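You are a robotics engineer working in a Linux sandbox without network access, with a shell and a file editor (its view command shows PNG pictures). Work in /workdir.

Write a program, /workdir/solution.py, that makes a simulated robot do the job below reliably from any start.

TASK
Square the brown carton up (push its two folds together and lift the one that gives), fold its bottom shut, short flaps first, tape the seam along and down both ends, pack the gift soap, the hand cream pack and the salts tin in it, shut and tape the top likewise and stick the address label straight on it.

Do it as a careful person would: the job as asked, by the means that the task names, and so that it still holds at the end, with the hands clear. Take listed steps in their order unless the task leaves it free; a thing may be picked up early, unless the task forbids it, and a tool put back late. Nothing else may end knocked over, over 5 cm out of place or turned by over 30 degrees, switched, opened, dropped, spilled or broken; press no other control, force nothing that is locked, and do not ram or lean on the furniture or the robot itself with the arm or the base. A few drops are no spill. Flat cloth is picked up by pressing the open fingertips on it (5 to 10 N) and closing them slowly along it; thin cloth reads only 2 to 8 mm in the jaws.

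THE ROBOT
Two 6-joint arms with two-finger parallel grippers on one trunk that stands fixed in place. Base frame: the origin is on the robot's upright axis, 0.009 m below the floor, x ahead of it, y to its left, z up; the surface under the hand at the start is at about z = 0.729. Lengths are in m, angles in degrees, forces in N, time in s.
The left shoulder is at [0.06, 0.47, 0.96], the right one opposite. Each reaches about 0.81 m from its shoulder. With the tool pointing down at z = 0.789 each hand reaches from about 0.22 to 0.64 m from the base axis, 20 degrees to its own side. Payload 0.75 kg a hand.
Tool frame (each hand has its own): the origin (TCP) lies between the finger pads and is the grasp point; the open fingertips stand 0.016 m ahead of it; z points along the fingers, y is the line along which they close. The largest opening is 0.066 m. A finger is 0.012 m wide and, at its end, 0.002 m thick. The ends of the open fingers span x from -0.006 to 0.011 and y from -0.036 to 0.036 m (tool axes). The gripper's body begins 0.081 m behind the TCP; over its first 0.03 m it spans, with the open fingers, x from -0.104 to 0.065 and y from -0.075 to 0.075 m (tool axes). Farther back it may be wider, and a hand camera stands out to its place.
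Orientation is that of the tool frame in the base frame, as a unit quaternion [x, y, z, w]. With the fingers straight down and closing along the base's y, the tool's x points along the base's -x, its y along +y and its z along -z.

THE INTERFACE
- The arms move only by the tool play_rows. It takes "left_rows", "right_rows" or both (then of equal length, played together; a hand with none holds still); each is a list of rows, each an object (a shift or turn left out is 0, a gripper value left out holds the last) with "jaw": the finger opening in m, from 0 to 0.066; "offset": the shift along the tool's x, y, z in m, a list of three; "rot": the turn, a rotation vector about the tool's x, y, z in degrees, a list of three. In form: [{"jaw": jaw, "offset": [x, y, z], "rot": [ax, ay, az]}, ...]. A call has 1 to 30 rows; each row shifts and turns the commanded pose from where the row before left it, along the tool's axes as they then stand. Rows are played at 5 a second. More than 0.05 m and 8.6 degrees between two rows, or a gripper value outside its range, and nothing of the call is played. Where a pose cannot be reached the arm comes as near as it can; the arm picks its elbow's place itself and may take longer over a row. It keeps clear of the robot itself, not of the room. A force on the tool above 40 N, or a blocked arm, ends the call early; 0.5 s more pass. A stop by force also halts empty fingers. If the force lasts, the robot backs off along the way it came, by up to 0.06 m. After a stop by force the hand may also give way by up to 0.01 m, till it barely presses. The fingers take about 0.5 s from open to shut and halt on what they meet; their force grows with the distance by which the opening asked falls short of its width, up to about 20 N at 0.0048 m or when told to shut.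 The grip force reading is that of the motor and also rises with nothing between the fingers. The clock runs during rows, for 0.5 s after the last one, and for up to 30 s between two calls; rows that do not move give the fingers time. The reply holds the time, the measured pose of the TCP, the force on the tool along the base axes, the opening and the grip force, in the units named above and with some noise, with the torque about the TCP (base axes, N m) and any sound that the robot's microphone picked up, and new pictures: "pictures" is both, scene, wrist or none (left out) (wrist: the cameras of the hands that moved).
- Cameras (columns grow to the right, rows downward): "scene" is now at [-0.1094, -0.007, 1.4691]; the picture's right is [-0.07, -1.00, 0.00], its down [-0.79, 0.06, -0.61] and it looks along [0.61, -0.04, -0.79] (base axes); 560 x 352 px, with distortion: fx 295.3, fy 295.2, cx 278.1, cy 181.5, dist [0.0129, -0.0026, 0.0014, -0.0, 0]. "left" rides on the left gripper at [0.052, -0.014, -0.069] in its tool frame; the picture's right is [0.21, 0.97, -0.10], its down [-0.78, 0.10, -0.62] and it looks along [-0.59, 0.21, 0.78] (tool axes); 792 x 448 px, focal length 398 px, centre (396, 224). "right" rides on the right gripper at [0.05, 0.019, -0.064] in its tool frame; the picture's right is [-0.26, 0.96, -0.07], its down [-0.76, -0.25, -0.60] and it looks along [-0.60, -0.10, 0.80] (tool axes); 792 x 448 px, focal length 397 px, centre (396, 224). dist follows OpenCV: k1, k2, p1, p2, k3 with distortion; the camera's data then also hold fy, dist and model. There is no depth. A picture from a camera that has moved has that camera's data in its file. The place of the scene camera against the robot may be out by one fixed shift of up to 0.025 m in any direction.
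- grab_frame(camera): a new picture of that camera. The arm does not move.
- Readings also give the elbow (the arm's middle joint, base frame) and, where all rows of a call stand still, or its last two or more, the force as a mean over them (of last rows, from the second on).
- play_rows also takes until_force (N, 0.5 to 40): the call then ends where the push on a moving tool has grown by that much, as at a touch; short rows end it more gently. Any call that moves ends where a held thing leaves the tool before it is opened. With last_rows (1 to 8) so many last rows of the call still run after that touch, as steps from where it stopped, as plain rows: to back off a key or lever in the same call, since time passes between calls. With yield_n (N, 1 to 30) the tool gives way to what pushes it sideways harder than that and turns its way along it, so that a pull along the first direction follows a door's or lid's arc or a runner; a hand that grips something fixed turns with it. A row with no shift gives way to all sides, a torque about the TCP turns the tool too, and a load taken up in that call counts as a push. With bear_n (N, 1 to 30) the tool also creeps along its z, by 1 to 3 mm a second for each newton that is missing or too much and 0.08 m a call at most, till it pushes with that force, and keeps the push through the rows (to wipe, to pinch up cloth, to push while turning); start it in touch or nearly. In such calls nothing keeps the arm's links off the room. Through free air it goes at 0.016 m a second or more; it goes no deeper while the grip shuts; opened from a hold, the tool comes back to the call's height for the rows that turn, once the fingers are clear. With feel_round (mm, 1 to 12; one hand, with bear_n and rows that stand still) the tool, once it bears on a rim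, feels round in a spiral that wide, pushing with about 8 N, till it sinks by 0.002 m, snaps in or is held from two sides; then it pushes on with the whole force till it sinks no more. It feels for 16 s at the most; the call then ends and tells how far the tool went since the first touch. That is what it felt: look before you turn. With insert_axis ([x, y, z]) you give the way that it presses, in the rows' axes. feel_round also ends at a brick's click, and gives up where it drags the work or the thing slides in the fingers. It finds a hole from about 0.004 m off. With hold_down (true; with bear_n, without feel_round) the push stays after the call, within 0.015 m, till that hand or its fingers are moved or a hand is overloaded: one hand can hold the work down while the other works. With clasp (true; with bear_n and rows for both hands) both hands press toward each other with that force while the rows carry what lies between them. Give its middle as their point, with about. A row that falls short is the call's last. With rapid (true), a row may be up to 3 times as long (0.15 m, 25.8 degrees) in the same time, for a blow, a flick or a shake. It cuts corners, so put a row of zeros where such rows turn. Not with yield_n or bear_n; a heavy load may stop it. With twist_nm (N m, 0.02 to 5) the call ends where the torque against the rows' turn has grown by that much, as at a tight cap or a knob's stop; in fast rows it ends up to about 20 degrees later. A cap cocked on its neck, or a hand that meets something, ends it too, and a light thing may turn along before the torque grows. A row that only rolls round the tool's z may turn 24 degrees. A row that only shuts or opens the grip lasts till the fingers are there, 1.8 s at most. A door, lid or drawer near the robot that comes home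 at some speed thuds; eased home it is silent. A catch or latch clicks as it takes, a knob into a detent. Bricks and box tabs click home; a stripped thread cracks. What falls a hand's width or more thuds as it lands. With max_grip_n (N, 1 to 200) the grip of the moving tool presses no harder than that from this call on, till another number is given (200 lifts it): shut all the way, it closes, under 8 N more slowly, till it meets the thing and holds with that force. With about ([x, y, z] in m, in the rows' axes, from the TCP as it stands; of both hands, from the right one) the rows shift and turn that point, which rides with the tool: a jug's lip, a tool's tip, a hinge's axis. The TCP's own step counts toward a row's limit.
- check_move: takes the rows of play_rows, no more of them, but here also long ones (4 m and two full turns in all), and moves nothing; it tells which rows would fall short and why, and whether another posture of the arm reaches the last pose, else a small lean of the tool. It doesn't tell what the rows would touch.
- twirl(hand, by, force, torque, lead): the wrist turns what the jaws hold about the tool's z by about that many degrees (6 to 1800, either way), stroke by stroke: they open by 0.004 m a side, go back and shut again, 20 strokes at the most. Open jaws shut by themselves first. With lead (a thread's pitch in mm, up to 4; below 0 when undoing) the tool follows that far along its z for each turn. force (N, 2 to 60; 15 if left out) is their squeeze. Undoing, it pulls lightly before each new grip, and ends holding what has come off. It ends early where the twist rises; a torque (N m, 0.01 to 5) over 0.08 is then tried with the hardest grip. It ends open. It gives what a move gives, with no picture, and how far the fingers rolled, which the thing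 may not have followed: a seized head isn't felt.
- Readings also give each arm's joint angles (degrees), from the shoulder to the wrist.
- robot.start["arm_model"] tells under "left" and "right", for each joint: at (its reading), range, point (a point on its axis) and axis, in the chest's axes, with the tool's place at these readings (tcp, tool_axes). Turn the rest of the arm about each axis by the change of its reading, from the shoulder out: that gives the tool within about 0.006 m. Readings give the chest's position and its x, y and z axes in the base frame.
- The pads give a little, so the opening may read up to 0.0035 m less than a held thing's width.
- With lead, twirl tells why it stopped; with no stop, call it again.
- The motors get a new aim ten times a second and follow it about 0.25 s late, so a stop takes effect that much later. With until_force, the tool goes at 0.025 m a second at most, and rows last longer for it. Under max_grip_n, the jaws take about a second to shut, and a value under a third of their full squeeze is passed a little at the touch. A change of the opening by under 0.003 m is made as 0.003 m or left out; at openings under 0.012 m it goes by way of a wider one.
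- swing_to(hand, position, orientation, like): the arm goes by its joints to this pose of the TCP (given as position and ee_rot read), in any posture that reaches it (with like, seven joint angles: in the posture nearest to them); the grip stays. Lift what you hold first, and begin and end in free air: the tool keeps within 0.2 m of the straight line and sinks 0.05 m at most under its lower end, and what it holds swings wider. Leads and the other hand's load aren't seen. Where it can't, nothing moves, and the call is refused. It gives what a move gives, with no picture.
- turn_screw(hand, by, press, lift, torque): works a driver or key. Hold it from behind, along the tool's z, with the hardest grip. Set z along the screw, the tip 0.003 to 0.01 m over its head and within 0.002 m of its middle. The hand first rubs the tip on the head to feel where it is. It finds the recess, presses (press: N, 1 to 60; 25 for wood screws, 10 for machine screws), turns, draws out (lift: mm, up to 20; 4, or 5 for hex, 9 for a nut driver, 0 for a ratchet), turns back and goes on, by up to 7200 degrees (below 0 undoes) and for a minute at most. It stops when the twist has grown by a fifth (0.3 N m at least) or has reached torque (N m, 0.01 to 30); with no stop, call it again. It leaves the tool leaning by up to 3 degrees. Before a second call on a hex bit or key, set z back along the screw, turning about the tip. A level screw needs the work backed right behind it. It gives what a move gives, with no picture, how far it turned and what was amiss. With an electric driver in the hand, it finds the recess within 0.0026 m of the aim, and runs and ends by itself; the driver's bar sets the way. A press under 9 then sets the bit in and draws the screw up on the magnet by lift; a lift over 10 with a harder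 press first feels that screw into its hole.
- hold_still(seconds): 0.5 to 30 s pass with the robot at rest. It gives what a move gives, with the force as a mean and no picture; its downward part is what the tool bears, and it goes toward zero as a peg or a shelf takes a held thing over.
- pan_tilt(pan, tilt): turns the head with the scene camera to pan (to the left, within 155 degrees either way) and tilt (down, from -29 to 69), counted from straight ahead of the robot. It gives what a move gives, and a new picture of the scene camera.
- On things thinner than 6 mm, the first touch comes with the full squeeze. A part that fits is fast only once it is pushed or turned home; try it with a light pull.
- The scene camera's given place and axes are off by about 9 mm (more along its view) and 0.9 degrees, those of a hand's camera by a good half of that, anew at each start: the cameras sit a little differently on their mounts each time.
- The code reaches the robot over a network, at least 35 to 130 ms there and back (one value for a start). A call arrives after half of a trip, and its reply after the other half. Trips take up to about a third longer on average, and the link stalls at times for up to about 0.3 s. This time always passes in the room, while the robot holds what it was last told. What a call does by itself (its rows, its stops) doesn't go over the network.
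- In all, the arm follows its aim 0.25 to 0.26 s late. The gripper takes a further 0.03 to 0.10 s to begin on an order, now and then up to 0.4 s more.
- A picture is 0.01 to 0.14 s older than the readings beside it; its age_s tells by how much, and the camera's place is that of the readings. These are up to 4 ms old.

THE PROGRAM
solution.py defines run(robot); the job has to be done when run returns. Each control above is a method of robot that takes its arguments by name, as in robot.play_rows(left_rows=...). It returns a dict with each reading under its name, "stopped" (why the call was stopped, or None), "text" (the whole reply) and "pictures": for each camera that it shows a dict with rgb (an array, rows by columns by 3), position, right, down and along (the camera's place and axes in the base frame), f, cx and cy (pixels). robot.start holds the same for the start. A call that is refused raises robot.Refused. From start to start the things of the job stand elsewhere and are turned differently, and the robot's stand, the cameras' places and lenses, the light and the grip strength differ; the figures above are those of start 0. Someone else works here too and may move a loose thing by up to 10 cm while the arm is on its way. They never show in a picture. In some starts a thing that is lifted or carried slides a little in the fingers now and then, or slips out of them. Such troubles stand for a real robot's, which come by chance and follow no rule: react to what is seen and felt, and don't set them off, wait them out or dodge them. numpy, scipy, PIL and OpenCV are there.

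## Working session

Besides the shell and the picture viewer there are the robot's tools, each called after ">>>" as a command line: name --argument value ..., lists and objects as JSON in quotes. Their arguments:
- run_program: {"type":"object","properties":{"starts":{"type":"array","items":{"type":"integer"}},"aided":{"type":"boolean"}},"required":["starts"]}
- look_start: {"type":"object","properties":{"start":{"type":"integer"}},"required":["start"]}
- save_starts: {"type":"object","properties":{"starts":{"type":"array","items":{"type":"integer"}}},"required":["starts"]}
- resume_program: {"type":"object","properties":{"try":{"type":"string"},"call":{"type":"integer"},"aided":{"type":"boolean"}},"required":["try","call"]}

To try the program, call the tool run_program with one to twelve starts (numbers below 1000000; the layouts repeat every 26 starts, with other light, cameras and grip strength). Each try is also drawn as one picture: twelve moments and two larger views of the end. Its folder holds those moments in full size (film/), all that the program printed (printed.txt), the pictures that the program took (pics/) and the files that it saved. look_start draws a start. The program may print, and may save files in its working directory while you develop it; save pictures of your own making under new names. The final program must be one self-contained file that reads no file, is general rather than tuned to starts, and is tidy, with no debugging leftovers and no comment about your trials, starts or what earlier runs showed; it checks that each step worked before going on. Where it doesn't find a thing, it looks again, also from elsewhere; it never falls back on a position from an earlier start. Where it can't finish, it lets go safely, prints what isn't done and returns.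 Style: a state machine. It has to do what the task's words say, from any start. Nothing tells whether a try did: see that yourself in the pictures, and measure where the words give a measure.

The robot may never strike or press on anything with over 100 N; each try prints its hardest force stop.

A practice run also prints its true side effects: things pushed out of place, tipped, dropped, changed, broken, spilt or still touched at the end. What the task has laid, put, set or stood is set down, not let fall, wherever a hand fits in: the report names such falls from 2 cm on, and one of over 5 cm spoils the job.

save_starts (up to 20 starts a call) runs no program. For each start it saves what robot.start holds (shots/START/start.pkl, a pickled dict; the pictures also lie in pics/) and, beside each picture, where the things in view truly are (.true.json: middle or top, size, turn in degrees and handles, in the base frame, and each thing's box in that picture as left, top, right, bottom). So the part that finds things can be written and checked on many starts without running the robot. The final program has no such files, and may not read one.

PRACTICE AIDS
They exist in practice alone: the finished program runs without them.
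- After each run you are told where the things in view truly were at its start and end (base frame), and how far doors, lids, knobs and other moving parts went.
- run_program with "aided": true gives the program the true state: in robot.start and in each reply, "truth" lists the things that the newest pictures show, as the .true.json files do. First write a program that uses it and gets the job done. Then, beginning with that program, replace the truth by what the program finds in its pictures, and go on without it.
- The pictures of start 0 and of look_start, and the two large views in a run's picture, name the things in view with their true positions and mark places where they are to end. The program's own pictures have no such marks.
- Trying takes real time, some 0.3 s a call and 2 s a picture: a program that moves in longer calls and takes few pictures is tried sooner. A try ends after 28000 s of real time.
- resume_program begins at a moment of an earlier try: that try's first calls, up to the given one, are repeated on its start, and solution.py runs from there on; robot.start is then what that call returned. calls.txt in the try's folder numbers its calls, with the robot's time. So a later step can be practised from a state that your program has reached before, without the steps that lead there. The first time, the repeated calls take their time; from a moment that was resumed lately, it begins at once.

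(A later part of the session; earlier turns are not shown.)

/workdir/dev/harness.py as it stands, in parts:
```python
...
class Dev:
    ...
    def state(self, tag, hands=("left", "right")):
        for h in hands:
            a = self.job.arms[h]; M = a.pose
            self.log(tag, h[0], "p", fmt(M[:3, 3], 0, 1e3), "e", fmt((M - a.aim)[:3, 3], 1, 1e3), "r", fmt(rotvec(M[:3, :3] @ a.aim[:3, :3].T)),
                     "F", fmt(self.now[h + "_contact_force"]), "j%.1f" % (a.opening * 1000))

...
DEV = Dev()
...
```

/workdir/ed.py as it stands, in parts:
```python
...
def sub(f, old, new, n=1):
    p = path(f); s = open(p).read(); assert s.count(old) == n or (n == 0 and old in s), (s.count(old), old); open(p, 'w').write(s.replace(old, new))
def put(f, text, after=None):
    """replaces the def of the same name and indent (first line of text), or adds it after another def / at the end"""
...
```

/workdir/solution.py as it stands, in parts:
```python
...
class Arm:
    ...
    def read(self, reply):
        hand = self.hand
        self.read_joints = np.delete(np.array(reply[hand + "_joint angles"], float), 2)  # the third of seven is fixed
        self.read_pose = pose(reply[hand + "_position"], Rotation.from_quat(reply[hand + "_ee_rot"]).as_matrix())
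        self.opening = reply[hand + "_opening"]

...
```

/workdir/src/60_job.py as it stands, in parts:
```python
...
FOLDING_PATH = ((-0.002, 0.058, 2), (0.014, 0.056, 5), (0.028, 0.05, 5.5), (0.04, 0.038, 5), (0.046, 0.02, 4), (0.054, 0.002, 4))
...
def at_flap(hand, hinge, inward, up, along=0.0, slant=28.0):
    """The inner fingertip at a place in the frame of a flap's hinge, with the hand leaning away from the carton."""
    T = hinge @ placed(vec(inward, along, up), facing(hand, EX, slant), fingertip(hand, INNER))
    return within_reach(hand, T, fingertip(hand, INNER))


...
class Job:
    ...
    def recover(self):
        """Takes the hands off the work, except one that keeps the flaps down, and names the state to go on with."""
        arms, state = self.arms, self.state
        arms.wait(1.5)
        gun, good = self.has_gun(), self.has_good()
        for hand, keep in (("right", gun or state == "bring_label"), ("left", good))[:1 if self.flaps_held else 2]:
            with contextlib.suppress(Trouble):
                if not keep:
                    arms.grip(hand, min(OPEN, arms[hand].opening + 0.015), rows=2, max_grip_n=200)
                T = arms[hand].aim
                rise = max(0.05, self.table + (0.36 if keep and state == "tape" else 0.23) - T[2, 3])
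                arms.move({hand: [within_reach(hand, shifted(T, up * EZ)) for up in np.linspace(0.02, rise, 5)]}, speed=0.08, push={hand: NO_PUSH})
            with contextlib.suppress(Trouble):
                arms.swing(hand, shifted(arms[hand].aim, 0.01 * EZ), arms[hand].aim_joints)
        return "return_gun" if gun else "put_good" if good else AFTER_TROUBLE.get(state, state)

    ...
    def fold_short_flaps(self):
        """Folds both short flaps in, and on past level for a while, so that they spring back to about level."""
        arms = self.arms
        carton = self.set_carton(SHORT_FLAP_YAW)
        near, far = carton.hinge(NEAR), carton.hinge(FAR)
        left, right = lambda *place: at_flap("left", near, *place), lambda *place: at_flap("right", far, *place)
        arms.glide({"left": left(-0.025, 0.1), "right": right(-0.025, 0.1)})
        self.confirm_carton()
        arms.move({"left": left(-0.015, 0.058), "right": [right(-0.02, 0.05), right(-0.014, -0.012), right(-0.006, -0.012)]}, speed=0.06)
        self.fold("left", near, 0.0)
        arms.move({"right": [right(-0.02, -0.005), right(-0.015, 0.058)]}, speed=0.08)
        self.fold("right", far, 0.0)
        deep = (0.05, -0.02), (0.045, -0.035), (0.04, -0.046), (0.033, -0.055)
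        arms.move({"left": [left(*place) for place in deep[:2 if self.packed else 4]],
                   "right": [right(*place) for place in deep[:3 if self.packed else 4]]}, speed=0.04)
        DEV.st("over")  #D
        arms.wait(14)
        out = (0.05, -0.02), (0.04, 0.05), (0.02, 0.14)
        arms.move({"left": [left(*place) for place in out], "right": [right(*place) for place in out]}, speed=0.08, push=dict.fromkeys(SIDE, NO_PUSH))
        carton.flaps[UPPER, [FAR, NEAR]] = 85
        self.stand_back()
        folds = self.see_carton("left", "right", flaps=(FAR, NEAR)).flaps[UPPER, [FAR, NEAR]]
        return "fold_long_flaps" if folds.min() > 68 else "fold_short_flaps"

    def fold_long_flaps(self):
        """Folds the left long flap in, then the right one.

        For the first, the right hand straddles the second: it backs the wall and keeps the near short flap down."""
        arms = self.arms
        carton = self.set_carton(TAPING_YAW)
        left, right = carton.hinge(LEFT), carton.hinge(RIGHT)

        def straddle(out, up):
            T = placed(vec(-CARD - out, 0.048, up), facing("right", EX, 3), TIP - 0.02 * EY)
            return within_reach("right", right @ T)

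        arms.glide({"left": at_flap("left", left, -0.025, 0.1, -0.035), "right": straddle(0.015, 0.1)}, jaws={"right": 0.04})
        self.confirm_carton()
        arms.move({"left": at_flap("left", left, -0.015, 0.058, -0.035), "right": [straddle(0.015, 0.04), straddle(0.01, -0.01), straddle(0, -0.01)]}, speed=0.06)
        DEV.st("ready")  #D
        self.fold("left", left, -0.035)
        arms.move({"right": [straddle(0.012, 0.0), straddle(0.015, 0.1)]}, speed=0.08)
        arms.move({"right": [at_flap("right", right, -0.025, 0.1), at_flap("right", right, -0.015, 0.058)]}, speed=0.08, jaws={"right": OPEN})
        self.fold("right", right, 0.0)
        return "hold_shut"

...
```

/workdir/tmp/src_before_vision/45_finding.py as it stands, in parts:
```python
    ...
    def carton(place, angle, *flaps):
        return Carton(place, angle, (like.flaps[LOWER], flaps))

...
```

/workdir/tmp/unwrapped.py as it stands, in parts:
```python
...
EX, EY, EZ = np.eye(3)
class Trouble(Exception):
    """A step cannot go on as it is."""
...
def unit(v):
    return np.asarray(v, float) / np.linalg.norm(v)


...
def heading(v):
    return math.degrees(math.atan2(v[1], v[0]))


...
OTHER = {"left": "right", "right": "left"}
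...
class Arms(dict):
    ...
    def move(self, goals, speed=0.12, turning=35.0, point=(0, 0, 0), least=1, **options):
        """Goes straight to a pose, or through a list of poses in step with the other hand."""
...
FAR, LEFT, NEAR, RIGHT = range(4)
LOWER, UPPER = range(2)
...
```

```bash
cd /workdir && ls runs | tail -8 && ls runs/099_start165 && cat runs/099_start165/printed.txt | cut -c1-220 | tail -40; cat ed.py; cmp solution.py tmp/final_v1.py && echo same
```

```text
095_start161
095_start162
095_start163
096_start164
096_start165
097_start165
098_start165
099_start165
calls.txt
film
film.png
pics
printed.txt
solution.py
"""helpers for editing src: put(file, 'def name', text) replaces a def/class block; sub(file, old, new)"""
import re, glob
def path(f): return glob.glob('/workdir/src/%s*' % f)[0] if str(f)[0].isdigit() else '/workdir/' + f
def sub(f, old, new, n=1):
    p = path(f); s = open(p).read(); assert s.count(old) == n or (n == 0 and old in s), (s.count(old), old); open(p, 'w').write(s.replace(old, new))
def put(f, text, after=None):
    """replaces the def of the same name and indent (first line of text), or adds it after another def / at the end"""
    p = path(f); L = open(p).read().split('\n'); text = text.strip('\n')
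    m = re.search(r'^( *)(def|class) (\w+)', text, re.M); ind = m.group(1)
    def span(name):
        for i, l in enumerate(L):
            if re.match(r'%s(def|class) %s\b' % (ind, name), l):
                j = i + 1
                while j < len(L) and (not L[j].strip() or L[j].startswith(ind + ' ')): j += 1
                while not L[j - 1].strip(): j -= 1
                while L[i - 1].startswith(ind + '@'): i -= 1
                return i, j
    s = span(m.group(3)); gap = [''] * (1 if ind else 2)
    if s: L[s[0]:s[1]] = text.split('\n')
    elif after: j = span(after)[1]; L[j:j] = gap + text.split('\n')
    else:
        while not L[-1].strip(): L.pop()
        L += gap + text.split('\n') + ['']
    open(p, 'w').write('\n'.join(L))
def puts(f, text, after=None):
    ind = re.search(r'^( *)(def|class) ', text, re.M).group(1)
    for part in re.split(r'\n\n+(?=%s(?:def|class|@)\b)' % ind, text.strip('\n')):
        put(f, part, after); after = re.search(r'(?:def|class) (\w+)', part).group(1)
def drop(f, name, ind='    '):
    put(f, '%sdef %s(): @@DROP' % (ind, name)); p = path(f); s = open(p).read()
    open(p, 'w').write(re.sub(r'\n\n+ *def \w+\(\): @@DROP', '', s))
same
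```

```bash
cd /workdir && ./py - <<'EOF'
from ed import *
put(60, '''
    def fold(self, hand, side, along):
        """Pushes a flap over while the other hand backs the carton up. Neither pushes before the flap is met."""
        arms, other, hinge = self.arms, OTHER[hand], self.carton.hinge(side)
        inward, met = hinge[:3, 0], min(90.0, self.carton.flaps[UPPER, side]) - 10
        for r, up, force in FOLDING_PATH:
            ahead, down = force * unit((up, r)) * (heading((up, r)) > met)
            arms.move({hand: at_flap(hand, hinge, r, up, along), other: arms[other].aim}, speed=0.03,
                      push={hand: ahead * inward - down * EZ, other: arms[other].push[2] * EZ - ahead * inward})
        DEV.st("folded"); DEV.state("")  #D
        if (arms[hand].pose - arms[hand].aim)[2, 3] > 0.014:
            raise Trouble("the hand does not come down with the flap")
''')
sub(60, 'self.fold("left", near, 0.0)', 'self.fold("left", NEAR, 0.0)')
sub(60, 'self.fold("right", far, 0.0)', 'self.fold("right", FAR, 0.0)')
sub(60, 'self.fold("left", left, -0.035)', 'self.fold("left", LEFT, -0.035)')
sub(60, 'self.fold("right", right, 0.0)', 'self.fold("right", RIGHT, 0.0)')
sub(60, 'else 0.23) - T[2, 3])', 'else 0.3) - T[2, 3])')
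EOF
grep -n "self.fold(" src/60_job.py; ./mk.py aid && ./py dry.py | cut -c1-160 | tail -15; ./mk.py -r 97 165 -f fold_short_flaps -s fold_long_flaps,review
```

```text
476:        self.fold("left", NEAR, 0.0)
478:        self.fold("right", FAR, 0.0)
507:        self.fold("left", LEFT, -0.035)
510:        self.fold("right", RIGHT, 0.0)
dry 4 428 None stand_up r platform 6(2)@35;
dry 5 428 None stand_up r platform 3(2)@35;
dry 7 428 None stand_up r platform 7(2)@35;
dry 9 425 None stand_up r platform 6(2)@35;
dry 11 428 None take_good l lim 218:8,22,112,3,57,-170; stand_up r platform 6(2)@35;
dry 12 427 None stand_up r platform 5(2)@35;
dry 15 426 None take_good l lim 202:2,36,103,6,65,-170;
dry 16 426 None take_good l lim 197:20,21,105,-2,64,170; take_gun r platform 2(3)@96;
dry 17 430 None stand_up r platform 6(2)@35;
dry 20 429 None stand_up r platform 3(2)@35;
dry 22 427 None stand_up r platform 3(2)@35;
dry 23 444 None stand_up r platform 5(2)@35; take_label r platform 2(4)@371; tidy_up r gun -8(1)@438;
dry 24 428 None make_room l lim 7:40,66,39,8,70,24;
resume runs/097_start165 165
```

```bash
cd /workdir && grep -n '"fold_long_flaps"\|"fold_short_flaps"\|flaps\[' src/60_job.py | cut -c1-170
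```

```text
22:                 **dict.fromkeys(("square_up", "stand_up", "fold_short_flaps", "fold_long_flaps", "hold_shut", "turn_over"), "review")}
129:        if carton.flaps[LOWER, LEFT] > 45 and self.next_good():
133:            carton.flaps[UPPER] = 90
135:        return "fold_long_flaps" if carton.flaps[UPPER, [FAR, NEAR]].min() > 68 else "fold_short_flaps"
172:            carton.flaps[UPPER, side] = find_fold(views, carton, side)
428:        return "fold_short_flaps"
458:        inward, met = hinge[:3, 0], min(90.0, self.carton.flaps[UPPER, side]) - 10
486:        carton.flaps[UPPER, [FAR, NEAR]] = 85
488:        folds = self.see_carton("left", "right", flaps=(FAR, NEAR)).flaps[UPPER, [FAR, NEAR]]
489:        return "fold_long_flaps" if folds.min() > 68 else "fold_short_flaps"
529:        self.carton.flaps[UPPER] = 90
701:                return "fold_long_flaps"
837:        return "fold_short_flaps"
```

>>> resume_program --try "097_start165" --call 165 --aided true

```text
start 165: the program ran to its end; ended at 348 s after 29 calls; force stops 0; side effects: none; picture: runs/100_start165/film.png
truly, at the start (base frame, m): brown carton middle [0.427, 0.105, 0.718], turned -81.0 degrees; gift soap middle [0.428, 0.485, 0.736], turned 48.0 degrees; brown carton inside top [0.383, 0.098, 0.795], turned -81.0 degrees; hand cream pack middle [0.486, 0.41, 0.738], turned 15.0 degrees; salts tin middle [0.465, 0.345, 0.744], turned 7.0 degrees; address label middle [0.512, -0.41, 0.799], turned -92.0 degrees; order tray middle [0.465, 0.421, 0.722], turned -159.0 degrees; brown carton back bottom flap middle [0.362, -0.056, 0.727], turned to 0.0 degrees (shut 90.0, open 0.0); brown carton back wall middle [0.45, -0.043, 0.727], turned to 178.0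 degrees (shut 90.0, open 0.0); brown carton front bottom flap middle [0.339, 0.092, 0.718], turned to 0.0 degrees (shut 90.0, open 0.0); brown carton left bottom flap middle [0.337, 0.127, 0.724], turned to 0.0 degrees (shut 90.0, open 0.0); brown carton left wall middle [0.421, 0.14, 0.724], turned to 2.0 degrees (shut 90.0, open 0.0); brown carton back top flap middle [0.537, -0.029, 0.727], turned to 0.0 degrees (shut 90.0, open 0.0); brown carton front top flap middle [0.514, 0.119, 0.718], turned to 0.0 degrees (shut 90.0, open 0.0); brown carton left top flap middle [0.505, 0.153, 0.724], turned to 0.0 degrees (shut 90.0, open 0.0); carton leaflet middle [0.758, 0.372, 0.849], turned -90.0 degrees
truly, at the end (base frame, m): brown carton middle [0.457, 0.007, 0.843], turned 118.0 degrees; gift soap middle [0.428, 0.485, 0.736], turned 48.0 degrees; brown carton inside top [0.389, -0.029, 0.887], turned 118.0 degrees; hand cream pack middle [0.486, 0.41, 0.738], turned 15.0 degrees; salts tin middle [0.465, 0.345, 0.744], turned 7.0 degrees; address label middle [0.512, -0.41, 0.799], turned -92.0 degrees; brown carton back bottom flap middle [0.317, -0.06, 0.932], turned to -1.4 degrees (shut 90.0, open 0.0); brown carton right bottom flap middle [0.352, 0.038, 0.889], turned to 90.6 degrees (shut 90.0, open 0.0); brown carton right wall middle [0.335, 0.073, 0.843], turned to 87.7 degrees (shut 90.0, open 0.0); brown carton left bottom flap middle [0.423, -0.091, 0.89], turned to 89.0 degrees (shut 90.0, open 0.0); brown carton left wall middle [0.439, -0.126, 0.843], turned to 87.7 degrees (shut 90.0, open 0.0); brown carton back wall middle [0.318, -0.06, 0.843], turned to 92.3 degrees (shut 90.0, open 0.0); brown carton front bottom flap middle [0.457,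 0.007, 0.932], turned to -0.1 degrees (shut 90.0, open 0.0); brown carton right top flap middle [0.336, 0.073, 0.758], turned to -0.0 degrees (shut 90.0, open 0.0); brown carton left top flap middle [0.439, -0.125, 0.758], turned to 1.3 degrees (shut 90.0, open 0.0); red tape gun middle [0.51, -0.265, 0.753], turned -2.0 degrees
truly, parts that move: brown carton back bottom flap turns from 90 (shut) to 0 (open) degrees: 0 at the start, -1.5 to 0 on the way, -1.4 at the end; brown carton back wall turns from 90 (shut) to 0 (open) degrees: 178 at the start, 92.3 to 178 on the way, 92.3 at the end; brown carton front bottom flap turns from 90 (shut) to 0 (open) degrees: 0 at the start, -0.1 to 0 on the way, -0.1 at the end; brown carton left bottom flap turns from 90 (shut) to 0 (open) degrees: 0 at the start, 0 to 146.5 on the way, 89 at the end; brown carton left wall turns from 90 (shut) to 0 (open) degrees: 2 at the start, 2 to 87.7 on the way, 87.7 at the end; brown carton back top flap turns from 90 (shut) to 0 (open) degrees: 0 at the start, 0 to 0.8 on the way, 0.8 at the end; brown carton front top flap turns from 90 (shut) to 0 (open) degrees: 0 at the start, 0 to 0.5 on the way, 0.5 at the end; brown carton left top flap turns from 90 (shut) to 0 (open) degrees: 0 at the start, 0 to 1.3 on the way, 1.3 at the end
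```

```bash
cd /workdir && sed -n 640,960p src/60_job.py; ./lg 100:165 | cut -c1-200 | tail -20
```

```text
        arms.press({"left": -14 * EZ})
        DEV.st("aside"); DEV.snap("left", "aside")  #D
        self.roller_miss[2] = 0.0
        for x, tilt in ((-0.035, 25), (-0.06, 45), (-0.085, 52), (-0.102, 57)):
            roll(x, ROLLER_RADIUS, tilt, (-0.5, 0, -7))
        # Down the near wall; tipping the gun there brings its blade through the tape.
        roll(-wall - 0.01, 0.014, 57)
        roll(-wall - 0.005, -0.01, 57, tolerance=0.004)
        for z, force in ((-0.008, 4), (-0.012, 7), (-0.024, 7), (-0.035, 7)):
            roll(-wall, z, 57, (force, 0, 0))
        roll(-wall, -TAPE_END, 57, (7, 0, 0), tolerance=0.004)
        roll(-wall, -TAPE_END + 0.004, 45, (6, 0, 0))
        roll(-wall - 0.02, -TAPE_END + 0.004, 38)
        arms.move({"right": [at((-wall - 0.02, 0, -0.02), 40), at((-wall - 0.015, -0.14, 0.04), 40)]}, speed=0.06)
        DEV.st("taped")  #D
        self.flaps_held, self.strips = False, self.strips + 1
        arms.move({"left": shifted(arms["left"].aim, vec(0, 0.05, 0.06))}, speed=0.08, push={"left": NO_PUSH}, jaws={"left": OPEN})
        arms.move({"right": at(GUN_BESIDE, 15)})
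        return "return_gun"

    def laying_grasp(self):
        """The tool's pose on the gun as it lands. A gun that droops far is left to turn back in the fingers,
        since the gripper's body would meet the table if the hand leant over as much."""
        grasp = inverse(self.gun_in_hand)
        slant = math.degrees(math.acos(-grasp[2, 2]))
        return pose(grasp[:3, 3], turn(EY, max(0.0, slant - 47)) @ grasp[:3, :3])

    def return_gun(self):
        """Lays the gun where it was taken from, or as near to there as the hand can get."""
        arms = self.arms
        if self.has_gun():
            down = handy(self.gun_home, GUN_GRASP) @ self.laying_grasp()
            arms.glide({"right": shifted(down, GUN_HOVER)}, push={"right": self.gun_load(down)})
            with contextlib.suppress(Trouble):
                self.gun_in_hand = self.see_held_gun()
            self.gun = handy(self.gun_home, self.laying_grasp())
            for up in (0.08, 0.055, 0.035, 0.017, 0.0):
                down = shifted(self.gun @ self.laying_grasp(), up * EZ)
                arms.move({"right": down}, speed=max(0.03, up))
                held_up = (arms["right"].pose - down)[2, 3]
                DEV.log("down %.0f" % (1e3 * held_up))  #D
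                if held_up > 0.01:
                    break
            arms.press({"right": NO_PUSH})
            arms.grip("right", 0.05, rows=2)
            if gun_shift(self.gun, self.gun_home) < 0.015:
                self.gun_home = None
            arms.move({"right": [shifted(down, self.gun[:3, :3] @ way) for way in (GUN_WAY_OUT, GUN_HOVER)]}, speed=0.08)
        return "take_gun" if self.flaps_held else "check_tape"

    def check_tape(self):
        """Sees that the tape runs all along the seam and down both ends."""
        self.stand_back()
        carton = self.see_carton("left", "right")
        views = self.look("left", "scene")
        self.arms.glide({"right": self.watching("right", carton.middle, 0.7, 0.3, 0.26)})
        bare = bare_length(views + self.look("right"), carton)
        self.stand_back("right")
        DEV.log("bare", bare)  #D
        if bare > 0.015:
            if not self.see_carton("left", "right", flaps=(LEFT, RIGHT)).shut:
                return "fold_long_flaps"
            self.carton = carton
            if self.strips < MOST_STRIPS:
                self.arms.glide({"left": self.astride(0.035, 0.07)}, jaws={"left": 0.055})
                self.hold_flaps()
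                return "take_gun"
            print(f"Perhaps not done: the flaps stay shut, but no tape shows along {100 * bare:.0f} cm")
        self.steps_done, self.strips = 4 if self.packed else 2, 0
        return "take_label" if self.packed else "turn_over"

    # ------------------------------------------------------------ packing

    def turn_over(self):
        """Clasps the long walls and rolls the carton onto its bottom: the left hand turns it about the right one."""
        arms = self.arms
        self.stand_back()
        carton = self.see_carton("left", "right")
        across = carton.place[:3, 1]
        start = carton.middle - 0.015 * EZ
        end = self.work_place(vec(0.38, 0.005, 0), 0.18) + (self.table + TALL / 2 + CARD + 0.015) * EZ
        high = vec(*end[:2], self.table + 0.185)

        def clasp(middle, gap, dip, roll):
            poses = {}
            for hand, slant, spun in (("left", dip, roll), ("right", 28, 180)):
                out = SIDE[hand] * across
                axes = turn(np.cross(out, EZ), slant) @ turn(across, spun) @ tool_axes(-out, np.cross(EZ, out))
                poses[hand] = placed(middle + (SHORT / 2 + CARD + gap + 0.007 * sin(slant)) * out, axes, TIP)
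            return poses

        arms.glide(clasp(start + 0.1 * EZ, 0.04, 20, 0), like={"right": PIVOT_POSTURE})
        arms.move(clasp(start, 0.012, 11, 0), speed=0.08, jaws={"left": OPEN, "right": 0.0})
        arms.settle(dict.fromkeys(SIDE, DESCENT))
        self.confirm_carton()
        self.maybe = [Carton(pose(end - 0.015 * EZ, carton.place[:3, :3]), 180 - carton.angle, [[90] * 4, [0] * 4])]
        arms.move(clasp(start, -0.001, 11, 0), speed=0.02)
        arms.press({hand: -SIDE[hand] * 11 * across for hand in SIDE}, rows=6)
        DEV.st("clasp"); DEV.state("")  #D
        arms.move(clasp(start + 0.02 * EZ, -0.001, 6, 0), speed=0.04)
        arms.move(clasp(high, -0.001, 0, 0), speed=0.05)
        DEV.st("lift"); DEV.state("")  #D
        for roll in (-90, -180):
            arms.move(clasp(high, -0.001, 0, roll), turning=30)
            DEV.st("roll")  #D
        arms.move(clasp(end + 0.02 * EZ, -0.001, 9, -180), speed=0.05)
        DEV.st("low"); DEV.state("")  #D
        arms.move(clasp(end - 0.004 * EZ, -0.001, 9, -180), speed=0.03)
        arms.press(dict.fromkeys(SIDE, NO_PUSH), rows=6)
        DEV.st("down"); DEV.state("")  #D
        arms.move(clasp(end + 0.02 * EZ, 0.025, 12, -180), speed=0.05)
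        arms.move(clasp(end + 0.16 * EZ, 0.07, 30, -180), jaws={"right": OPEN})
        self.carton, self.maybe = self.maybe[0], [carton]
        return "review"

    def next_good(self):
        return next((name for name in BERTHS if name not in self.packed), None)

    def take_good(self):
        """Picks the next of the goods up, with a last look from just above it."""
        arms, name = self.arms, self.next_good()
        self.stand_back()
        self.see_carton("left", "right")
        self.look_down({"left": self.goods[name].middle})
        views = self.look("left", "scene")
        for other in BERTHS:
            if other not in self.packed:
                self.see_good(views, other)
        grasp = self.grasp_of(name)
        arms.glide({"left": within_reach("left", shifted(grasp, 0.09 * EZ))})
        arms.move({"left": shifted(grasp, 0.035 * EZ)}, speed=0.08)
        arms.settle({"left": DESCENT})
        good, filled = measure_good(views, self.eyes.look("left"), name, self.goods[name])
        DEV.log("shift", fmt(good.middle - self.goods[name].middle, 1, 1e3), "%.2f" % filled)  #D
        if filled < 0.6:
            arms.move({"left": within_reach("left", shifted(grasp, 0.15 * EZ))})
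            return "take_good"
        grasp = self.taken_from = shifted(grasp, good.middle - self.goods[name].middle)
        self.goods[name] = good
        arms.move({"left": [shifted(grasp, 0.03 * EZ), grasp]}, speed=0.03)
        opening = arms.grip("left", 0.0, rows=3, max_grip_n=GOODS_GRIP)
        DEV.good(name, "shut")  #D
        if abs(opening - good.size[1]) > 0.007:
            arms.grip("left", OPEN, rows=2)
            raise Trouble(f"the fingers have not closed on the {name}")
        arms.move({"left": [shifted(grasp, 0.03 * EZ), within_reach("left", shifted(grasp, 0.09 * EZ))]}, speed=0.08, push={"left": EZ})
        self.check_held(name)
        return "put_good"

    def check_held(self, name):
        if self.arms["left"].opening < self.goods[name].size[1] - 0.01:
            raise Trouble(f"the {name} has slipped out of the fingers")

    def put_good(self):
        """Sets it down in the carton. The hand slants so that its body passes between the flaps."""
        arms, name = self.arms, self.next_good()
        x, y, way, slant = BERTHS[name]

        def at(x_share, y_share, up):
            floor = pose((*self.carton.middle[:2], self.table + 2 * CARD + self.goods[name].size[2]), self.carton.place[:3, :3])
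            return floor @ pose((x_share * x, y_share * y, up), tool_axes(lean(level(way), slant), level(way + 90)))

        arms.glide({"left": shifted(at(0, 1, 0.22), 0.25 * EY)})
        self.see_carton("right")
        self.check_held(name)
        arms.glide({"left": within_reach("left", at(0.5, 0.3, 0.2))})
        arms.move({"left": [at(0.6, 0.3, 0.155), at(0.7, 0.9, 0.13), at(0.85, 0.9, 0.09), at(0.95, 0.9, 0.045)]}, speed=0.06)
        arms.settle({"left": DESCENT})
        DEV.good(name, "in"); DEV.st("")  #D
        arms.move({"left": at(1, 1, 0)}, speed=0.03, push={"left": NO_PUSH})
        DEV.good(name, "down"); DEV.st(""); DEV.state("", ["left"])  #D
        self.check_held(name)
        arms.grip("left", min(OPEN, arms["left"].opening + 0.012), rows=2)
        self.packed.append(name)
        arms.move({"left": [at(1, 1, 0.03), at(0.85, 1, 0.09), within_reach("left", at(0.6, 1, 0.19))]}, speed=0.07)
        arms.grip("left", OPEN, max_grip_n=200)
        DEV.good(name, "left")  #D
        return "take_good" if self.next_good() else "check_goods"

    def check_goods(self):
        """Looks into the carton, and beside it for what does not show there."""
        floor = vec(*self.carton.middle[:2], self.table + 2 * CARD)
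        self.arms.glide({"left": self.watching("left", floor, 0.0, 0.06, 0.4)}, jaws={"left": OPEN})
        views = self.look("left")
        for name, good in list(self.goods.items()):
            support = find_good(views, name, good.size, floor, (0.16, 0.12), good.lying)[1]
            DEV.log("inside", name, "%.2f" % support)  #D
            if name not in self.packed and support > 0.5:
                self.packed.append(name)
            elif name in self.packed and support < 0.15:
                self.look_down({"left": good.middle})
                with contextlib.suppress(Trouble):
                    self.see_good(self.look("left", "scene"), name)
                    self.packed.remove(name)
        if self.next_good():
            return "take_good"
        self.steps_done = 3
        return "fold_short_flaps"

    def grasp_of(self, name):
        """The grasp near the top of one of the goods that is best to reach and keeps the fingers off the others."""
        good, options = self.goods[name], []
        others = [self.goods[other] for other in BERTHS if other not in (name, *self.packed)]
        tin, slant = name == TIN and not good.lying, BERTHS[name][3]
        for side, skew, less in itertools.product(range(0, 360, 30 if tin else 180), (0, -10, 10), (0, 14)):
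            way = heading(good.place[:, 0]) + side
            p = good.middle + (good.size[2] / 2 - 0.004) * EZ + (-0.006 if tin else 0.004) * level(way)
            T = pose(p, tool_axes(lean(level(way + skew), slant - less), level(way + skew + 90)))
            room = min([other.gap(apply(T, [TIP + 0.04 * EY, TIP - 0.04 * EY])) for other in others] + [0.015, trunk_gap(T) - 0.01])
            for low, high in zip(postures("left", T, 4), postures("left", shifted(T, 0.09 * EZ), 4)):
                ease = min(joint_margin(low) + 25, abs(low[4]), abs(high[4]), 25) - 0.02 * abs(low[5])
                options.append((ease + 2000 * room - abs(skew) - 0.7 * less, T))
        if not options:
            raise Trouble(f"the {name} is out of reach")
        return max(options, key=lambda option: option[0])[1]

    # ------------------------------------------------------------ the label

    def take_label(self):
        """Pinches the corner that overhangs the feeder and peels the label off."""
        arms = self.arms
        self.look_down({"right": self.board.middle})
        self.see_board()
        label = self.board.place @ LABEL_ON_BOARD

        def at(back, shift=0):
            axes = tool_axes(lean(self.label_way, 72), EZ)
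            return label @ placed(LABEL_PINCH + shift - back * self.label_way, axes, TIP)

        for way in range(78, 100, 2):
            self.label_way = level(way)
            if trunk_gap(at(0.04, -0.02 * EZ)) > 0.008:
                break
        arms.glide({"right": at(0.05, 0.08 * EZ)}, like={"right": LEVEL_POSTURE}, jaws={"right": 0.03})
        DEV.snap("right", "high")  #D
        arms.move({"right": at(0.04, 0.004 * EZ)}, speed=0.06)
        arms.settle({"right": DESCENT})
        DEV.snap("right", "hover")  #D
        arms.move({"right": at(0)}, speed=0.03)
        arms.grip("right", 0.0, rows=3)
        arms.move({"right": [at(0, shift) for shift in ((-0.01, 0, 0.01), (-0.02, 0, 0.04), (-0.02, 0, 0.12))]}, speed=0.04)
        DEV.label("up")  #D
        if shows_label(self.eyes.look("scene"), label):
            raise Trouble("the label has stayed on its feeder")
        return "bring_label"

    def with_label(self, up, pitch, back=0.0):
        way = self.label_way
        return self.carton.top() @ placed(LABEL_PLACE + LABEL_PINCH + up * EZ - back * way, turn(EY, pitch) @ tool_axes(way, EZ), TIP)

    def bring_label(self):
        """Carries the label to just above its place, in line with the carton."""
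        arms, at = self.arms, self.with_label
        self.stand_back("left")
        self.see_carton("left")
        arms.glide({"right": at(0.13, 12, 0.04)}, like={"right": LEVEL_POSTURE})
        arms.move({"right": [at(0.09, 12), at(0.06, 10)]}, speed=0.06)
        arms.settle({"right": DESCENT})
        DEV.label("hover")  #D
        return "lay_label"

    def dab(self, x, y):
        """Lifts the left fingertips and presses them on another place of the carton's top."""
        arms, over = self.arms, lambda z: on_top(self.carton.top(), x, y, z, -70, 45)
        arms.press({"left": NO_PUSH}, rows=2)
        arms.move({"left": [shifted(arms["left"].aim, 0.01 * EZ), over(0.012), over(0.002)]}, speed=0.06, least=2)
        arms.press({"left": -6 * EZ}, rows=3)

    def lay_label(self):
        """Lays the label along the right flap, far end first; the left hand holds it while the right one lets go."""
        arms, at = self.arms, self.with_label
        arms.move({"right": [at(0.035, 10, -0.003), at(0.012, 20)]}, speed=0.02)
        DEV.label("low")  #D
        arms.glide({"left": on_top(self.carton.top(), *(LABEL_PLACE + (0.045, 0, 0.07)), -70, 45)}, jaws={"left": 0.0})
        for x in (0.045, 0.02, -0.005):
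            self.dab(LABEL_PLACE[0] + x, LABEL_PLACE[1])
        DEV.label("held")  #D
        arms.play({"right": [at(0.019, 20)] * 3}, jaws={"right": 0.016})
        arms.move({"right": shifted(at(0.014, 20), -0.04 * EY)}, speed=0.015)
        arms.move({"right": [shifted(at(0.014, 20), away) for away in ((0.02, -0.08, 0.05), (0.06, -0.14, 0.13))]}, speed=0.08)
        arms.move({"left": shifted(arms["left"].aim, 0.08 * EZ)}, speed=0.06, push={"left": NO_PUSH})
        DEV.label("laid")  #D
        return "press_label"

    def press_label(self):
        """Sees where the label has come to lie, and dabs it down all over."""
        arms = self.arms
        self.stand_back()
        top = self.see_carton("left", "right").top()
        views = self.look("left", "right", "scene")
        label, _, support = find_label(views, top)
        DEV.found("address label", label, support)  #D
        if support < 0.66 and not shows_label(views[2], label):
            if shows_label(views[2], self.board.place @ LABEL_ON_BOARD):
                return "take_label"
            raise Unseen("the label is not to be seen")
        label = inverse(top) @ label
        arms.glide({"left": on_top(top, *label[:2, 3], 0.07, -70, 45)}, jaws={"left": 0.0})
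        for x in (0.05, 0.03, 0.01, -0.01, -0.03, -0.05):
            for y in (0.024, -0.024):
                self.dab(*apply(label, (x, y, 0))[:2])
            self.see_carton("right")
        arms.move({"left": shifted(arms["left"].aim, 0.08 * EZ)}, speed=0.06, push={"left": NO_PUSH})
        DEV.label("end")  #D
        skew = abs(wrap(heading(label[:, 0]), 90))
        if skew > 10:
            print(f"Not done: the label is {skew:.0f} degrees from straight")
        self.steps_done = 5
        return "tidy_up"

    def tidy_up(self):
        """Takes the hands clear, and slides the tape gun back if it had to be shifted."""
        self.stand_back()
        if self.gun_home is not None and gun_shift(self.gun, self.gun_home) > 0.025:
            self.slide_gun(self.gun_home)
            return "tidy_up"
        return None


def run(robot):
    Job(robot).work()
165 == fold_short_flaps t=294
180  l p 344,59,888 e -2.0,2.5,-3.3 r 1,1,-0 F -7,9,1 j65.9
180  r p 467,-156,878 e 0.6,0.8,0.1 r 0,0,-1 F 0,-0,2 j65.5
187  l p 344,59,888 e -2.6,1.9,-3.8 r 1,0,-0 F -3,7,2 j65.9
187  r p 438,-104,887 e -0.9,-0.5,-4.5 r -0,-0,0 F -0,-2,3 j65.5
194 == fold_long_flaps t=348
```

```bash
cd /workdir && ./mk.py --final && awk 'length>120' solution.py | wc -l; grep -n "DEV\|#D\|truth\|open(" solution.py | head; python3 -m pyflakes solution.py 2>&1 | head; python3 - <<'EOF'
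import ast,re
s=open('/workdir/solution.py').read(); t=ast.parse(s)
names=[n.name for n in ast.walk(t) if isinstance(n,(ast.FunctionDef,ast.ClassDef))]
for n in t.body:
    if isinstance(n,ast.Assign):
        for x in ast.walk(n.targets[0]):
            if isinstance(x,ast.Name): names.append(x.id)
print([n for n in names if len(re.findall(r'\b'+n+r'\b',s))<2])
print(len(s.split('\n')))
EOF
diff tmp/final_v1.py solution.py; cp solution.py tmp/final_v2.py
```

```text
0
python3.13: No module named pyflakes
['run']
1998
713a714,726
> def line_support(view, cover, starts, ends):
>     """Cuts each line into six pieces. Gives how many the picture bears out, and how many the cover leaves in sight."""
>     points = np.linspace(starts, ends, 48, axis=1)
>     pixels, each = view.project(points), points.reshape(-1, 3)
>     seen = (view.shows(each) & ~behind(cover, view.place[:3, 3], each)).reshape(-1, 6, 8).all(2)
>     along = pixels[:, -1:] - pixels[:, :1]
>     across = along[..., ::-1] * (1, -1) / (np.linalg.norm(along, axis=2, keepdims=True) + 1e-9)
>     slopes = [sum(cv2.remap(image, np.float32(pixels + aside * across), None, cv2.INTER_LINEAR) * across[..., [k]]
>                   for k, image in enumerate(view.slopes)) for aside in range(-2, 3)]
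>     power = (np.reshape(slopes, (5, -1, 6, 8, 3)).mean(3) ** 2).sum(3).max(0)
>     return np.sum([seen * power / (power + FAINT_EDGE ** 2), seen], 2)
> 
> 
937,944c950,958
<     """How far one of the upper flaps is folded in; in a near tie, about as far as it was thought to be."""
<     def shape(x):
<         other = Carton(carton.place, carton.angle, carton.flaps)
<         other.flaps[UPPER, side] = x[0]
<         return other.shape()
< 
<     fits = [fit_shape(views, shape, [fold], [7], (1, 0.3)) for fold in range(-20, 121, 20)]
<     return max(fits, key=lambda fit: fit[1] + 0.014 * (abs(fit[0][0] - carton.flaps[UPPER, side]) < 20))[0][0]
---
>     """How far an upper flap is folded in, by its outline; in a near tie, about as far as it was thought to be."""
>     folds, half = np.arange(-24, 125, 1.5), (SHORT, LONG)[side % 2] / 2 - SLOT
>     flaps = [carton.hinge(side) @ pose(R=turn(EY, fold)) for fold in folds]
>     rest = [part for k, part in enumerate(carton.shape()) if k != 3 * side + 2]
>     at = lambda y, z: np.array([apply(flap, (-CARD / 2, y, z)) for flap in flaps])
>     outline = [(2, at(0.007 - half, FLAP), at(half - 0.007, FLAP))]
>     outline += [(1, at(y, 0.025), at(y, FLAP - 0.003)) for y in (-half, half)]
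>     borne, seen = sum(weight * line_support(view, rest, *ends) for view in views for weight, *ends in outline)
>     return folds[np.argmax(borne / (seen + 4) + 0.06 * (np.abs(folds - carton.flaps[UPPER, side]) < 20))]
1153c1167
<                 rise = max(0.05, self.table + (0.36 if keep and state == "tape" else 0.23) - T[2, 3])
---
>                 rise = max(0.05, self.table + (0.36 if keep and state == "tape" else 0.3) - T[2, 3])
1490,1492c1504,1507
<     def fold(self, hand, hinge, along):
<         """Pushes a flap over while the other hand backs the carton up."""
<         other, inward = OTHER[hand], hinge[:3, 0]
---
>     def fold(self, hand, side, along):
>         """Pushes a flap over while the other hand backs the carton up. Neither pushes before the flap is met."""
>         arms, other, hinge = self.arms, OTHER[hand], self.carton.hinge(side)
>         inward, met = hinge[:3, 0], min(90.0, self.carton.flaps[UPPER, side]) - 10
1494,1497c1509,1513
<             ahead, down = force * unit((up, r))
<             self.arms.move({hand: at_flap(hand, hinge, r, up, along), other: self.arms[other].aim}, speed=0.03,
<                            push={hand: ahead * inward - down * EZ,
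<                                  other: self.arms[other].push[2] * EZ - ahead * inward})
---
>             ahead, down = force * unit((up, r)) * (heading((up, r)) > met)
>             arms.move({hand: at_flap(hand, hinge, r, up, along), other: arms[other].aim}, speed=0.03,
>                       push={hand: ahead * inward - down * EZ, other: arms[other].push[2] * EZ - ahead * inward})
>         if (arms[hand].pose - arms[hand].aim)[2, 3] > 0.014:
>             raise Trouble("the hand does not come down with the flap")
1509c1525
<         self.fold("left", near, 0.0)
---
>         self.fold("left", NEAR, 0.0)
1511c1527
<         self.fold("right", far, 0.0)
---
>         self.fold("right", FAR, 0.0)
1541c1557
<         self.fold("left", left, -0.035)
---
>         self.fold("left", LEFT, -0.035)
1545c1561
<         self.fold("right", right, 0.0)
---
>         self.fold("right", RIGHT, 0.0)
```

>>> run_program --starts '[165,166,167,168,169,170,171,172,173,174,175,176]'

```text
start 165: the program ran to its end; ended at 1155 s after 767 calls; force stops 0; side effects: none; picture: runs/101_start165/film.png
truly, at the start (base frame, m): brown carton middle [0.427, 0.105, 0.718], turned -81.0 degrees; gift soap middle [0.428, 0.485, 0.736], turned 48.0 degrees; brown carton inside top [0.383, 0.098, 0.795], turned -81.0 degrees; hand cream pack middle [0.486, 0.41, 0.738], turned 15.0 degrees; salts tin middle [0.465, 0.345, 0.744], turned 7.0 degrees; address label middle [0.512, -0.41, 0.799], turned -92.0 degrees; order tray middle [0.465, 0.421, 0.722], turned -159.0 degrees; brown carton back bottom flap middle [0.362, -0.056, 0.727], turned to 0.0 degrees (shut 90.0, open 0.0); brown carton back wall middle [0.45, -0.043, 0.727], turned to 178.0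 degrees (shut 90.0, open 0.0); brown carton front bottom flap middle [0.339, 0.092, 0.718], turned to 0.0 degrees (shut 90.0, open 0.0); brown carton left bottom flap middle [0.337, 0.127, 0.724], turned to 0.0 degrees (shut 90.0, open 0.0); brown carton left wall middle [0.421, 0.14, 0.724], turned to 2.0 degrees (shut 90.0, open 0.0); brown carton back top flap middle [0.537, -0.029, 0.727], turned to 0.0 degrees (shut 90.0, open 0.0); brown carton front top flap middle [0.514, 0.119, 0.718], turned to 0.0 degrees (shut 90.0, open 0.0); brown carton left top flap middle [0.505, 0.153, 0.724], turned to 0.0 degrees (shut 90.0, open 0.0); carton leaflet middle [0.758, 0.372, 0.849], turned -90.0 degrees
truly, at the end (base frame, m): brown carton middle [0.412, 0.057, 0.769], turned -24.0 degrees; address label middle [0.379, -0.043, 0.821], turned -114.0 degrees; brown carton back top flap middle [0.371, -0.051, 0.819], turned to 90.2 degrees (shut 90.0, open 0.0); brown carton left top flap middle [0.317, 0.017, 0.815], turned to 89.9 degrees (shut 90.0, open 0.0); brown carton back wall middle [0.355, -0.086, 0.769], turned to 92.6 degrees (shut 90.0, open 0.0); brown carton front top flap middle [0.397, 0.022, 0.819], turned to 90.2 degrees (shut 90.0, open 0.0); brown carton right top flap middle [0.45, -0.047, 0.815], turned to 89.9 degrees (shut 90.0, open 0.0); brown carton left wall middle [0.282, 0.031, 0.769], turned to 87.4 degrees (shut 90.0, open 0.0); red tape gun middle [0.512, -0.266, 0.753], turned 4.0 degrees; tape board middle [0.509, -0.34, 0.72], turned -92.0 degrees; label feeder middle [0.538, -0.411, 0.762], turned -92.0 degrees; order tray middle [0.465, 0.421, 0.722], turned -159.0 degrees; brown carton right wall middle [0.486, -0.061, 0.769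], turned to 87.4 degrees (shut 90.0, open 0.0)
truly, parts that move: brown carton back bottom flap turns from 90 (shut) to 0 (open) degrees: 0 at the start, -4.5 to 90.3 on the way, 90 at the end; brown carton back wall turns from 90 (shut) to 0 (open) degrees: 178 at the start, 45.8 to 178 on the way, 92.6 at the end; brown carton front bottom flap turns from 90 (shut) to 0 (open) degrees: 0 at the start, 0 to 90.3 on the way, 90 at the end; brown carton left bottom flap turns from 90 (shut) to 0 (open) degrees: 0 at the start, 0 to 143.9 on the way, 89.8 at the end; brown carton left wall turns from 90 (shut) to 0 (open) degrees: 2 at the start, 2 to 134.2 on the way, 87.4 at the end; brown carton back top flap turns from 90 (shut) to 0 (open) degrees: 0 at the start, -1.1 to 90.3 on the way, 90.2 at the end; brown carton front top flap turns from 90 (shut) to 0 (open) degrees: 0 at the start, 0 to 90.3 on the way, 90.2 at the end; brown carton left top flap turns from 90 (shut) to 0 (open) degrees: 0 at the start, 0 to 125.7 on the way, 89.9 at the end

start 166: the program ran to its end; ended at 1129 s after 748 calls; force stops 0; side effects: none; picture: runs/101_start166/film.png
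truly, at the start (base frame, m): brown carton middle [0.465, 0.023, 0.726], turned -103.0 degrees; gift soap middle [0.503, 0.253, 0.746], turned -4.0 degrees; brown carton inside top [0.421, 0.033, 0.803], turned -103.0 degrees; hand cream pack middle [0.469, 0.314, 0.745], turned -165.0 degrees; salts tin middle [0.455, 0.402, 0.753], turned -43.0 degrees; address label middle [0.472, -0.461, 0.808], turned -104.0 degrees; brown carton back bottom flap middle [0.344, -0.103, 0.735], turned to 0.0 degrees (shut 90.0, open 0.0); brown carton front bottom flap middle [0.378, 0.043, 0.726], turned to 0.0 degrees (shut 90.0, open 0.0); brown carton back wall middle [0.43, -0.123, 0.735], turned to 178.0 degrees (shut 90.0, open 0.0); brown carton left bottom flap middle [0.39, 0.076, 0.733], turned to 0.0 degrees (shut 90.0, open 0.0); order tray middle [0.492, 0.318, 0.73], turned 22.0 degrees; brown carton left wall middle [0.473, 0.057, 0.733], turned to 2.0 degrees (shut 90.0, open 0.0); brown carton back top flap middle [0.517, -0.143, 0.735], turned to 0.0 degrees (shut 90.0, open 0.0); brown carton front top flap middle [0.551, 0.003, 0.726], turned to 0.0 degrees (shut 90.0, open 0.0); brown carton left top flap middle [0.555, 0.038, 0.733], turned to 0.0 degrees (shut 90.0, open 0.0); red tape gun middle [0.502, -0.319, 0.761], turned -14.0 degrees
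truly, at the end (base frame, m): brown carton middle [0.417, 0.044, 0.777], turned -23.0 degrees; address label middle [0.386, -0.059, 0.829], turned -112.0 degrees; brown carton left top flap middle [0.323, 0.002, 0.824], turned to 89.9 degrees (shut 90.0, open 0.0); brown carton back top flap middle [0.379, -0.065, 0.827], turned to 90.2 degrees (shut 90.0, open 0.0); brown carton front top flap middle [0.403, 0.009, 0.827], turned to 90.2 degrees (shut 90.0, open 0.0); brown carton back wall middle [0.364, -0.1, 0.777], turned to 92.5 degrees (shut 90.0, open 0.0); brown carton left wall middle [0.288, 0.015, 0.777], turned to 87.5 degrees (shut 90.0, open 0.0); red tape gun middle [0.5, -0.321, 0.761], turned -12.0 degrees; brown carton right top flap middle [0.458, -0.058, 0.824], turned to 89.9 degrees (shut 90.0, open 0.0); order tray middle [0.492, 0.318, 0.73], turned 22.0 degrees; tape board middle [0.484, -0.392, 0.728], turned -104.0 degrees; label feeder middle [0.497, -0.468, 0.77], turned -104.0 degrees; brown carton right wall middle [0.494, -0.071, 0.777], turned to 87.5 degrees (shut 90.0, open 0.0); brown carton back bottom flap middle [0.379, -0.065, 0.726], turned to 90.0 degrees (shut 90.0, open 0.0); brown carton front bottom flap middle [0.403, 0.009, 0.726], turned to 90.0 degrees (shut 90.0, open 0.0)
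truly, parts that move: brown carton back bottom flap turns from 90 (shut) to 0 (open) degrees: 0 at the start, -4.7 to 90.3 on the way, 90 at the end; brown carton front bottom flap turns from 90 (shut) to 0 (open) degrees: 0 at the start, 0 to 90.3 on the way, 90 at the end; brown carton back wall turns from 90 (shut) to 0 (open) degrees: 178 at the start, 45 to 178 on the way, 92.5 at the end; brown carton left bottom flap turns from 90 (shut) to 0 (open) degrees: 0 at the start, 0 to 143.7 on the way, 89.8 at the end; brown carton left wall turns from 90 (shut) to 0 (open) degrees: 2 at the start, 2 to 135 on the way, 87.5 at the end; brown carton back top flap turns from 90 (shut) to 0 (open) degrees: 0 at the start, -2 to 90.3 on the way, 90.2 at the end; brown carton front top flap turns from 90 (shut) to 0 (open) degrees: 0 at the start, -0.3 to 90.3 on the way, 90.2 at the end; brown carton left top flap turns from 90 (shut) to 0 (open) degrees: 0 at the start, 0 to 125.1 on the way, 89.9 at the end

start 167: the program ran to its end; ended at 1185 s after 777 calls; force stops 0; side effects: none; picture: runs/101_start167/film.png
truly, at the start (base frame, m): brown carton middle [0.39, 0.122, 0.719], turned -108.0 degrees; gift soap middle [0.418, 0.353, 0.739], turned -169.0 degrees; brown carton inside top [0.347, 0.136, 0.795], turned -108.0 degrees; hand cream pack middle [0.406, 0.417, 0.739], turned -176.0 degrees; salts tin middle [0.41, 0.491, 0.744], turned 168.0 degrees; address label middle [0.492, -0.392, 0.8], turned -80.0 degrees; brown carton back bottom flap middle [0.258, 0.008, 0.728], turned to 0.0 degrees (shut 90.0, open 0.0); brown carton back wall middle [0.342, -0.021, 0.728], turned to 178.0 degrees (shut 90.0, open 0.0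); brown carton back top flap middle [0.426, -0.049, 0.728], turned to 0.0 degrees (shut 90.0, open 0.0); brown carton front bottom flap middle [0.305, 0.15, 0.719], turned to 0.0 degrees (shut 90.0, open 0.0); brown carton left bottom flap middle [0.32, 0.182, 0.725], turned to 0.0 degrees (shut 90.0, open 0.0); brown carton left wall middle [0.401, 0.155, 0.725], turned to 2.0 degrees (shut 90.0, open 0.0); brown carton front top flap middle [0.474, 0.094, 0.719], turned to 0.0 degrees (shut 90.0, open 0.0); brown carton left top flap middle [0.481, 0.128, 0.725], turned to 0.0 degrees (shut 90.0, open 0.0); order tray middle [0.425, 0.398, 0.723], turned 5.0 degrees; red tape gun middle [0.459, -0.251, 0.754], turned 10.0 degrees
truly, at the end (base frame, m): brown carton middle [0.433, 0.054, 0.769], turned -26.0 degrees; address label middle [0.396, -0.046, 0.822], turned -116.0 degrees; red tape gun middle [0.462, -0.248, 0.754], turned 17.0 degrees; brown carton back top flap middle [0.388, -0.052, 0.82], turned to 90.2 degrees (shut 90.0, open 0.0); brown carton left top flap middle [0.337, 0.018, 0.816], turned to 89.9 degrees (shut 90.0, open 0.0); brown carton back wall middle [0.371, -0.086, 0.769], turned to 92.6 degrees (shut 90.0, open 0.0); brown carton front top flap middle [0.416, 0.02, 0.82], turned to 90.2 degrees (shut 90.0, open 0.0); tape board middle [0.474, -0.324, 0.721], turned -79.0 degrees; label feeder middle [0.517, -0.388, 0.762], turned -80.0 degrees; order tray middle [0.425, 0.398, 0.723], turned 5.0 degrees; brown carton left wall middle [0.302, 0.034, 0.769], turned to 87.4 degrees (shut 90.0, open 0.0); brown carton right top flap middle [0.467, -0.05, 0.816], turned to 89.9 degrees (shut 90.0, open 0.0); brown carton right wall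 middle [0.502, -0.066, 0.769], turned to 87.4 degrees (shut 90.0, open 0.0)
truly, parts that move: brown carton back bottom flap turns from 90 (shut) to 0 (open) degrees: 0 at the start, -6.4 to 90.3 on the way, 90 at the end; brown carton back wall turns from 90 (shut) to 0 (open) degrees: 178 at the start, 45 to 178 on the way, 92.6 at the end; brown carton back top flap turns from 90 (shut) to 0 (open) degrees: 0 at the start, -2.6 to 90.3 on the way, 90.2 at the end; brown carton front bottom flap turns from 90 (shut) to 0 (open) degrees: 0 at the start, -0.3 to 90.3 on the way, 90 at the end; brown carton left bottom flap turns from 90 (shut) to 0 (open) degrees: 0 at the start, 0 to 144.4 on the way, 89.8 at the end; brown carton left wall turns from 90 (shut) to 0 (open) degrees: 2 at the start, 2 to 135 on the way, 87.4 at the end; brown carton front top flap turns from 90 (shut) to 0 (open) degrees: 0 at the start, 0 to 90.3 on the way, 90.2 at the end; brown carton left top flap turns from 90 (shut) to 0 (open) degrees: 0 at the start, 0 to 127.1 on the way, 89.9 at the end
take_good: stopped in row 6 (left hand): the held thing left the tool; the commanded pose is now the measured one

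start 168: the program ran to its end; ended at 1157 s after 769 calls; force stops 0; side effects: none; picture: runs/101_start168/film.png
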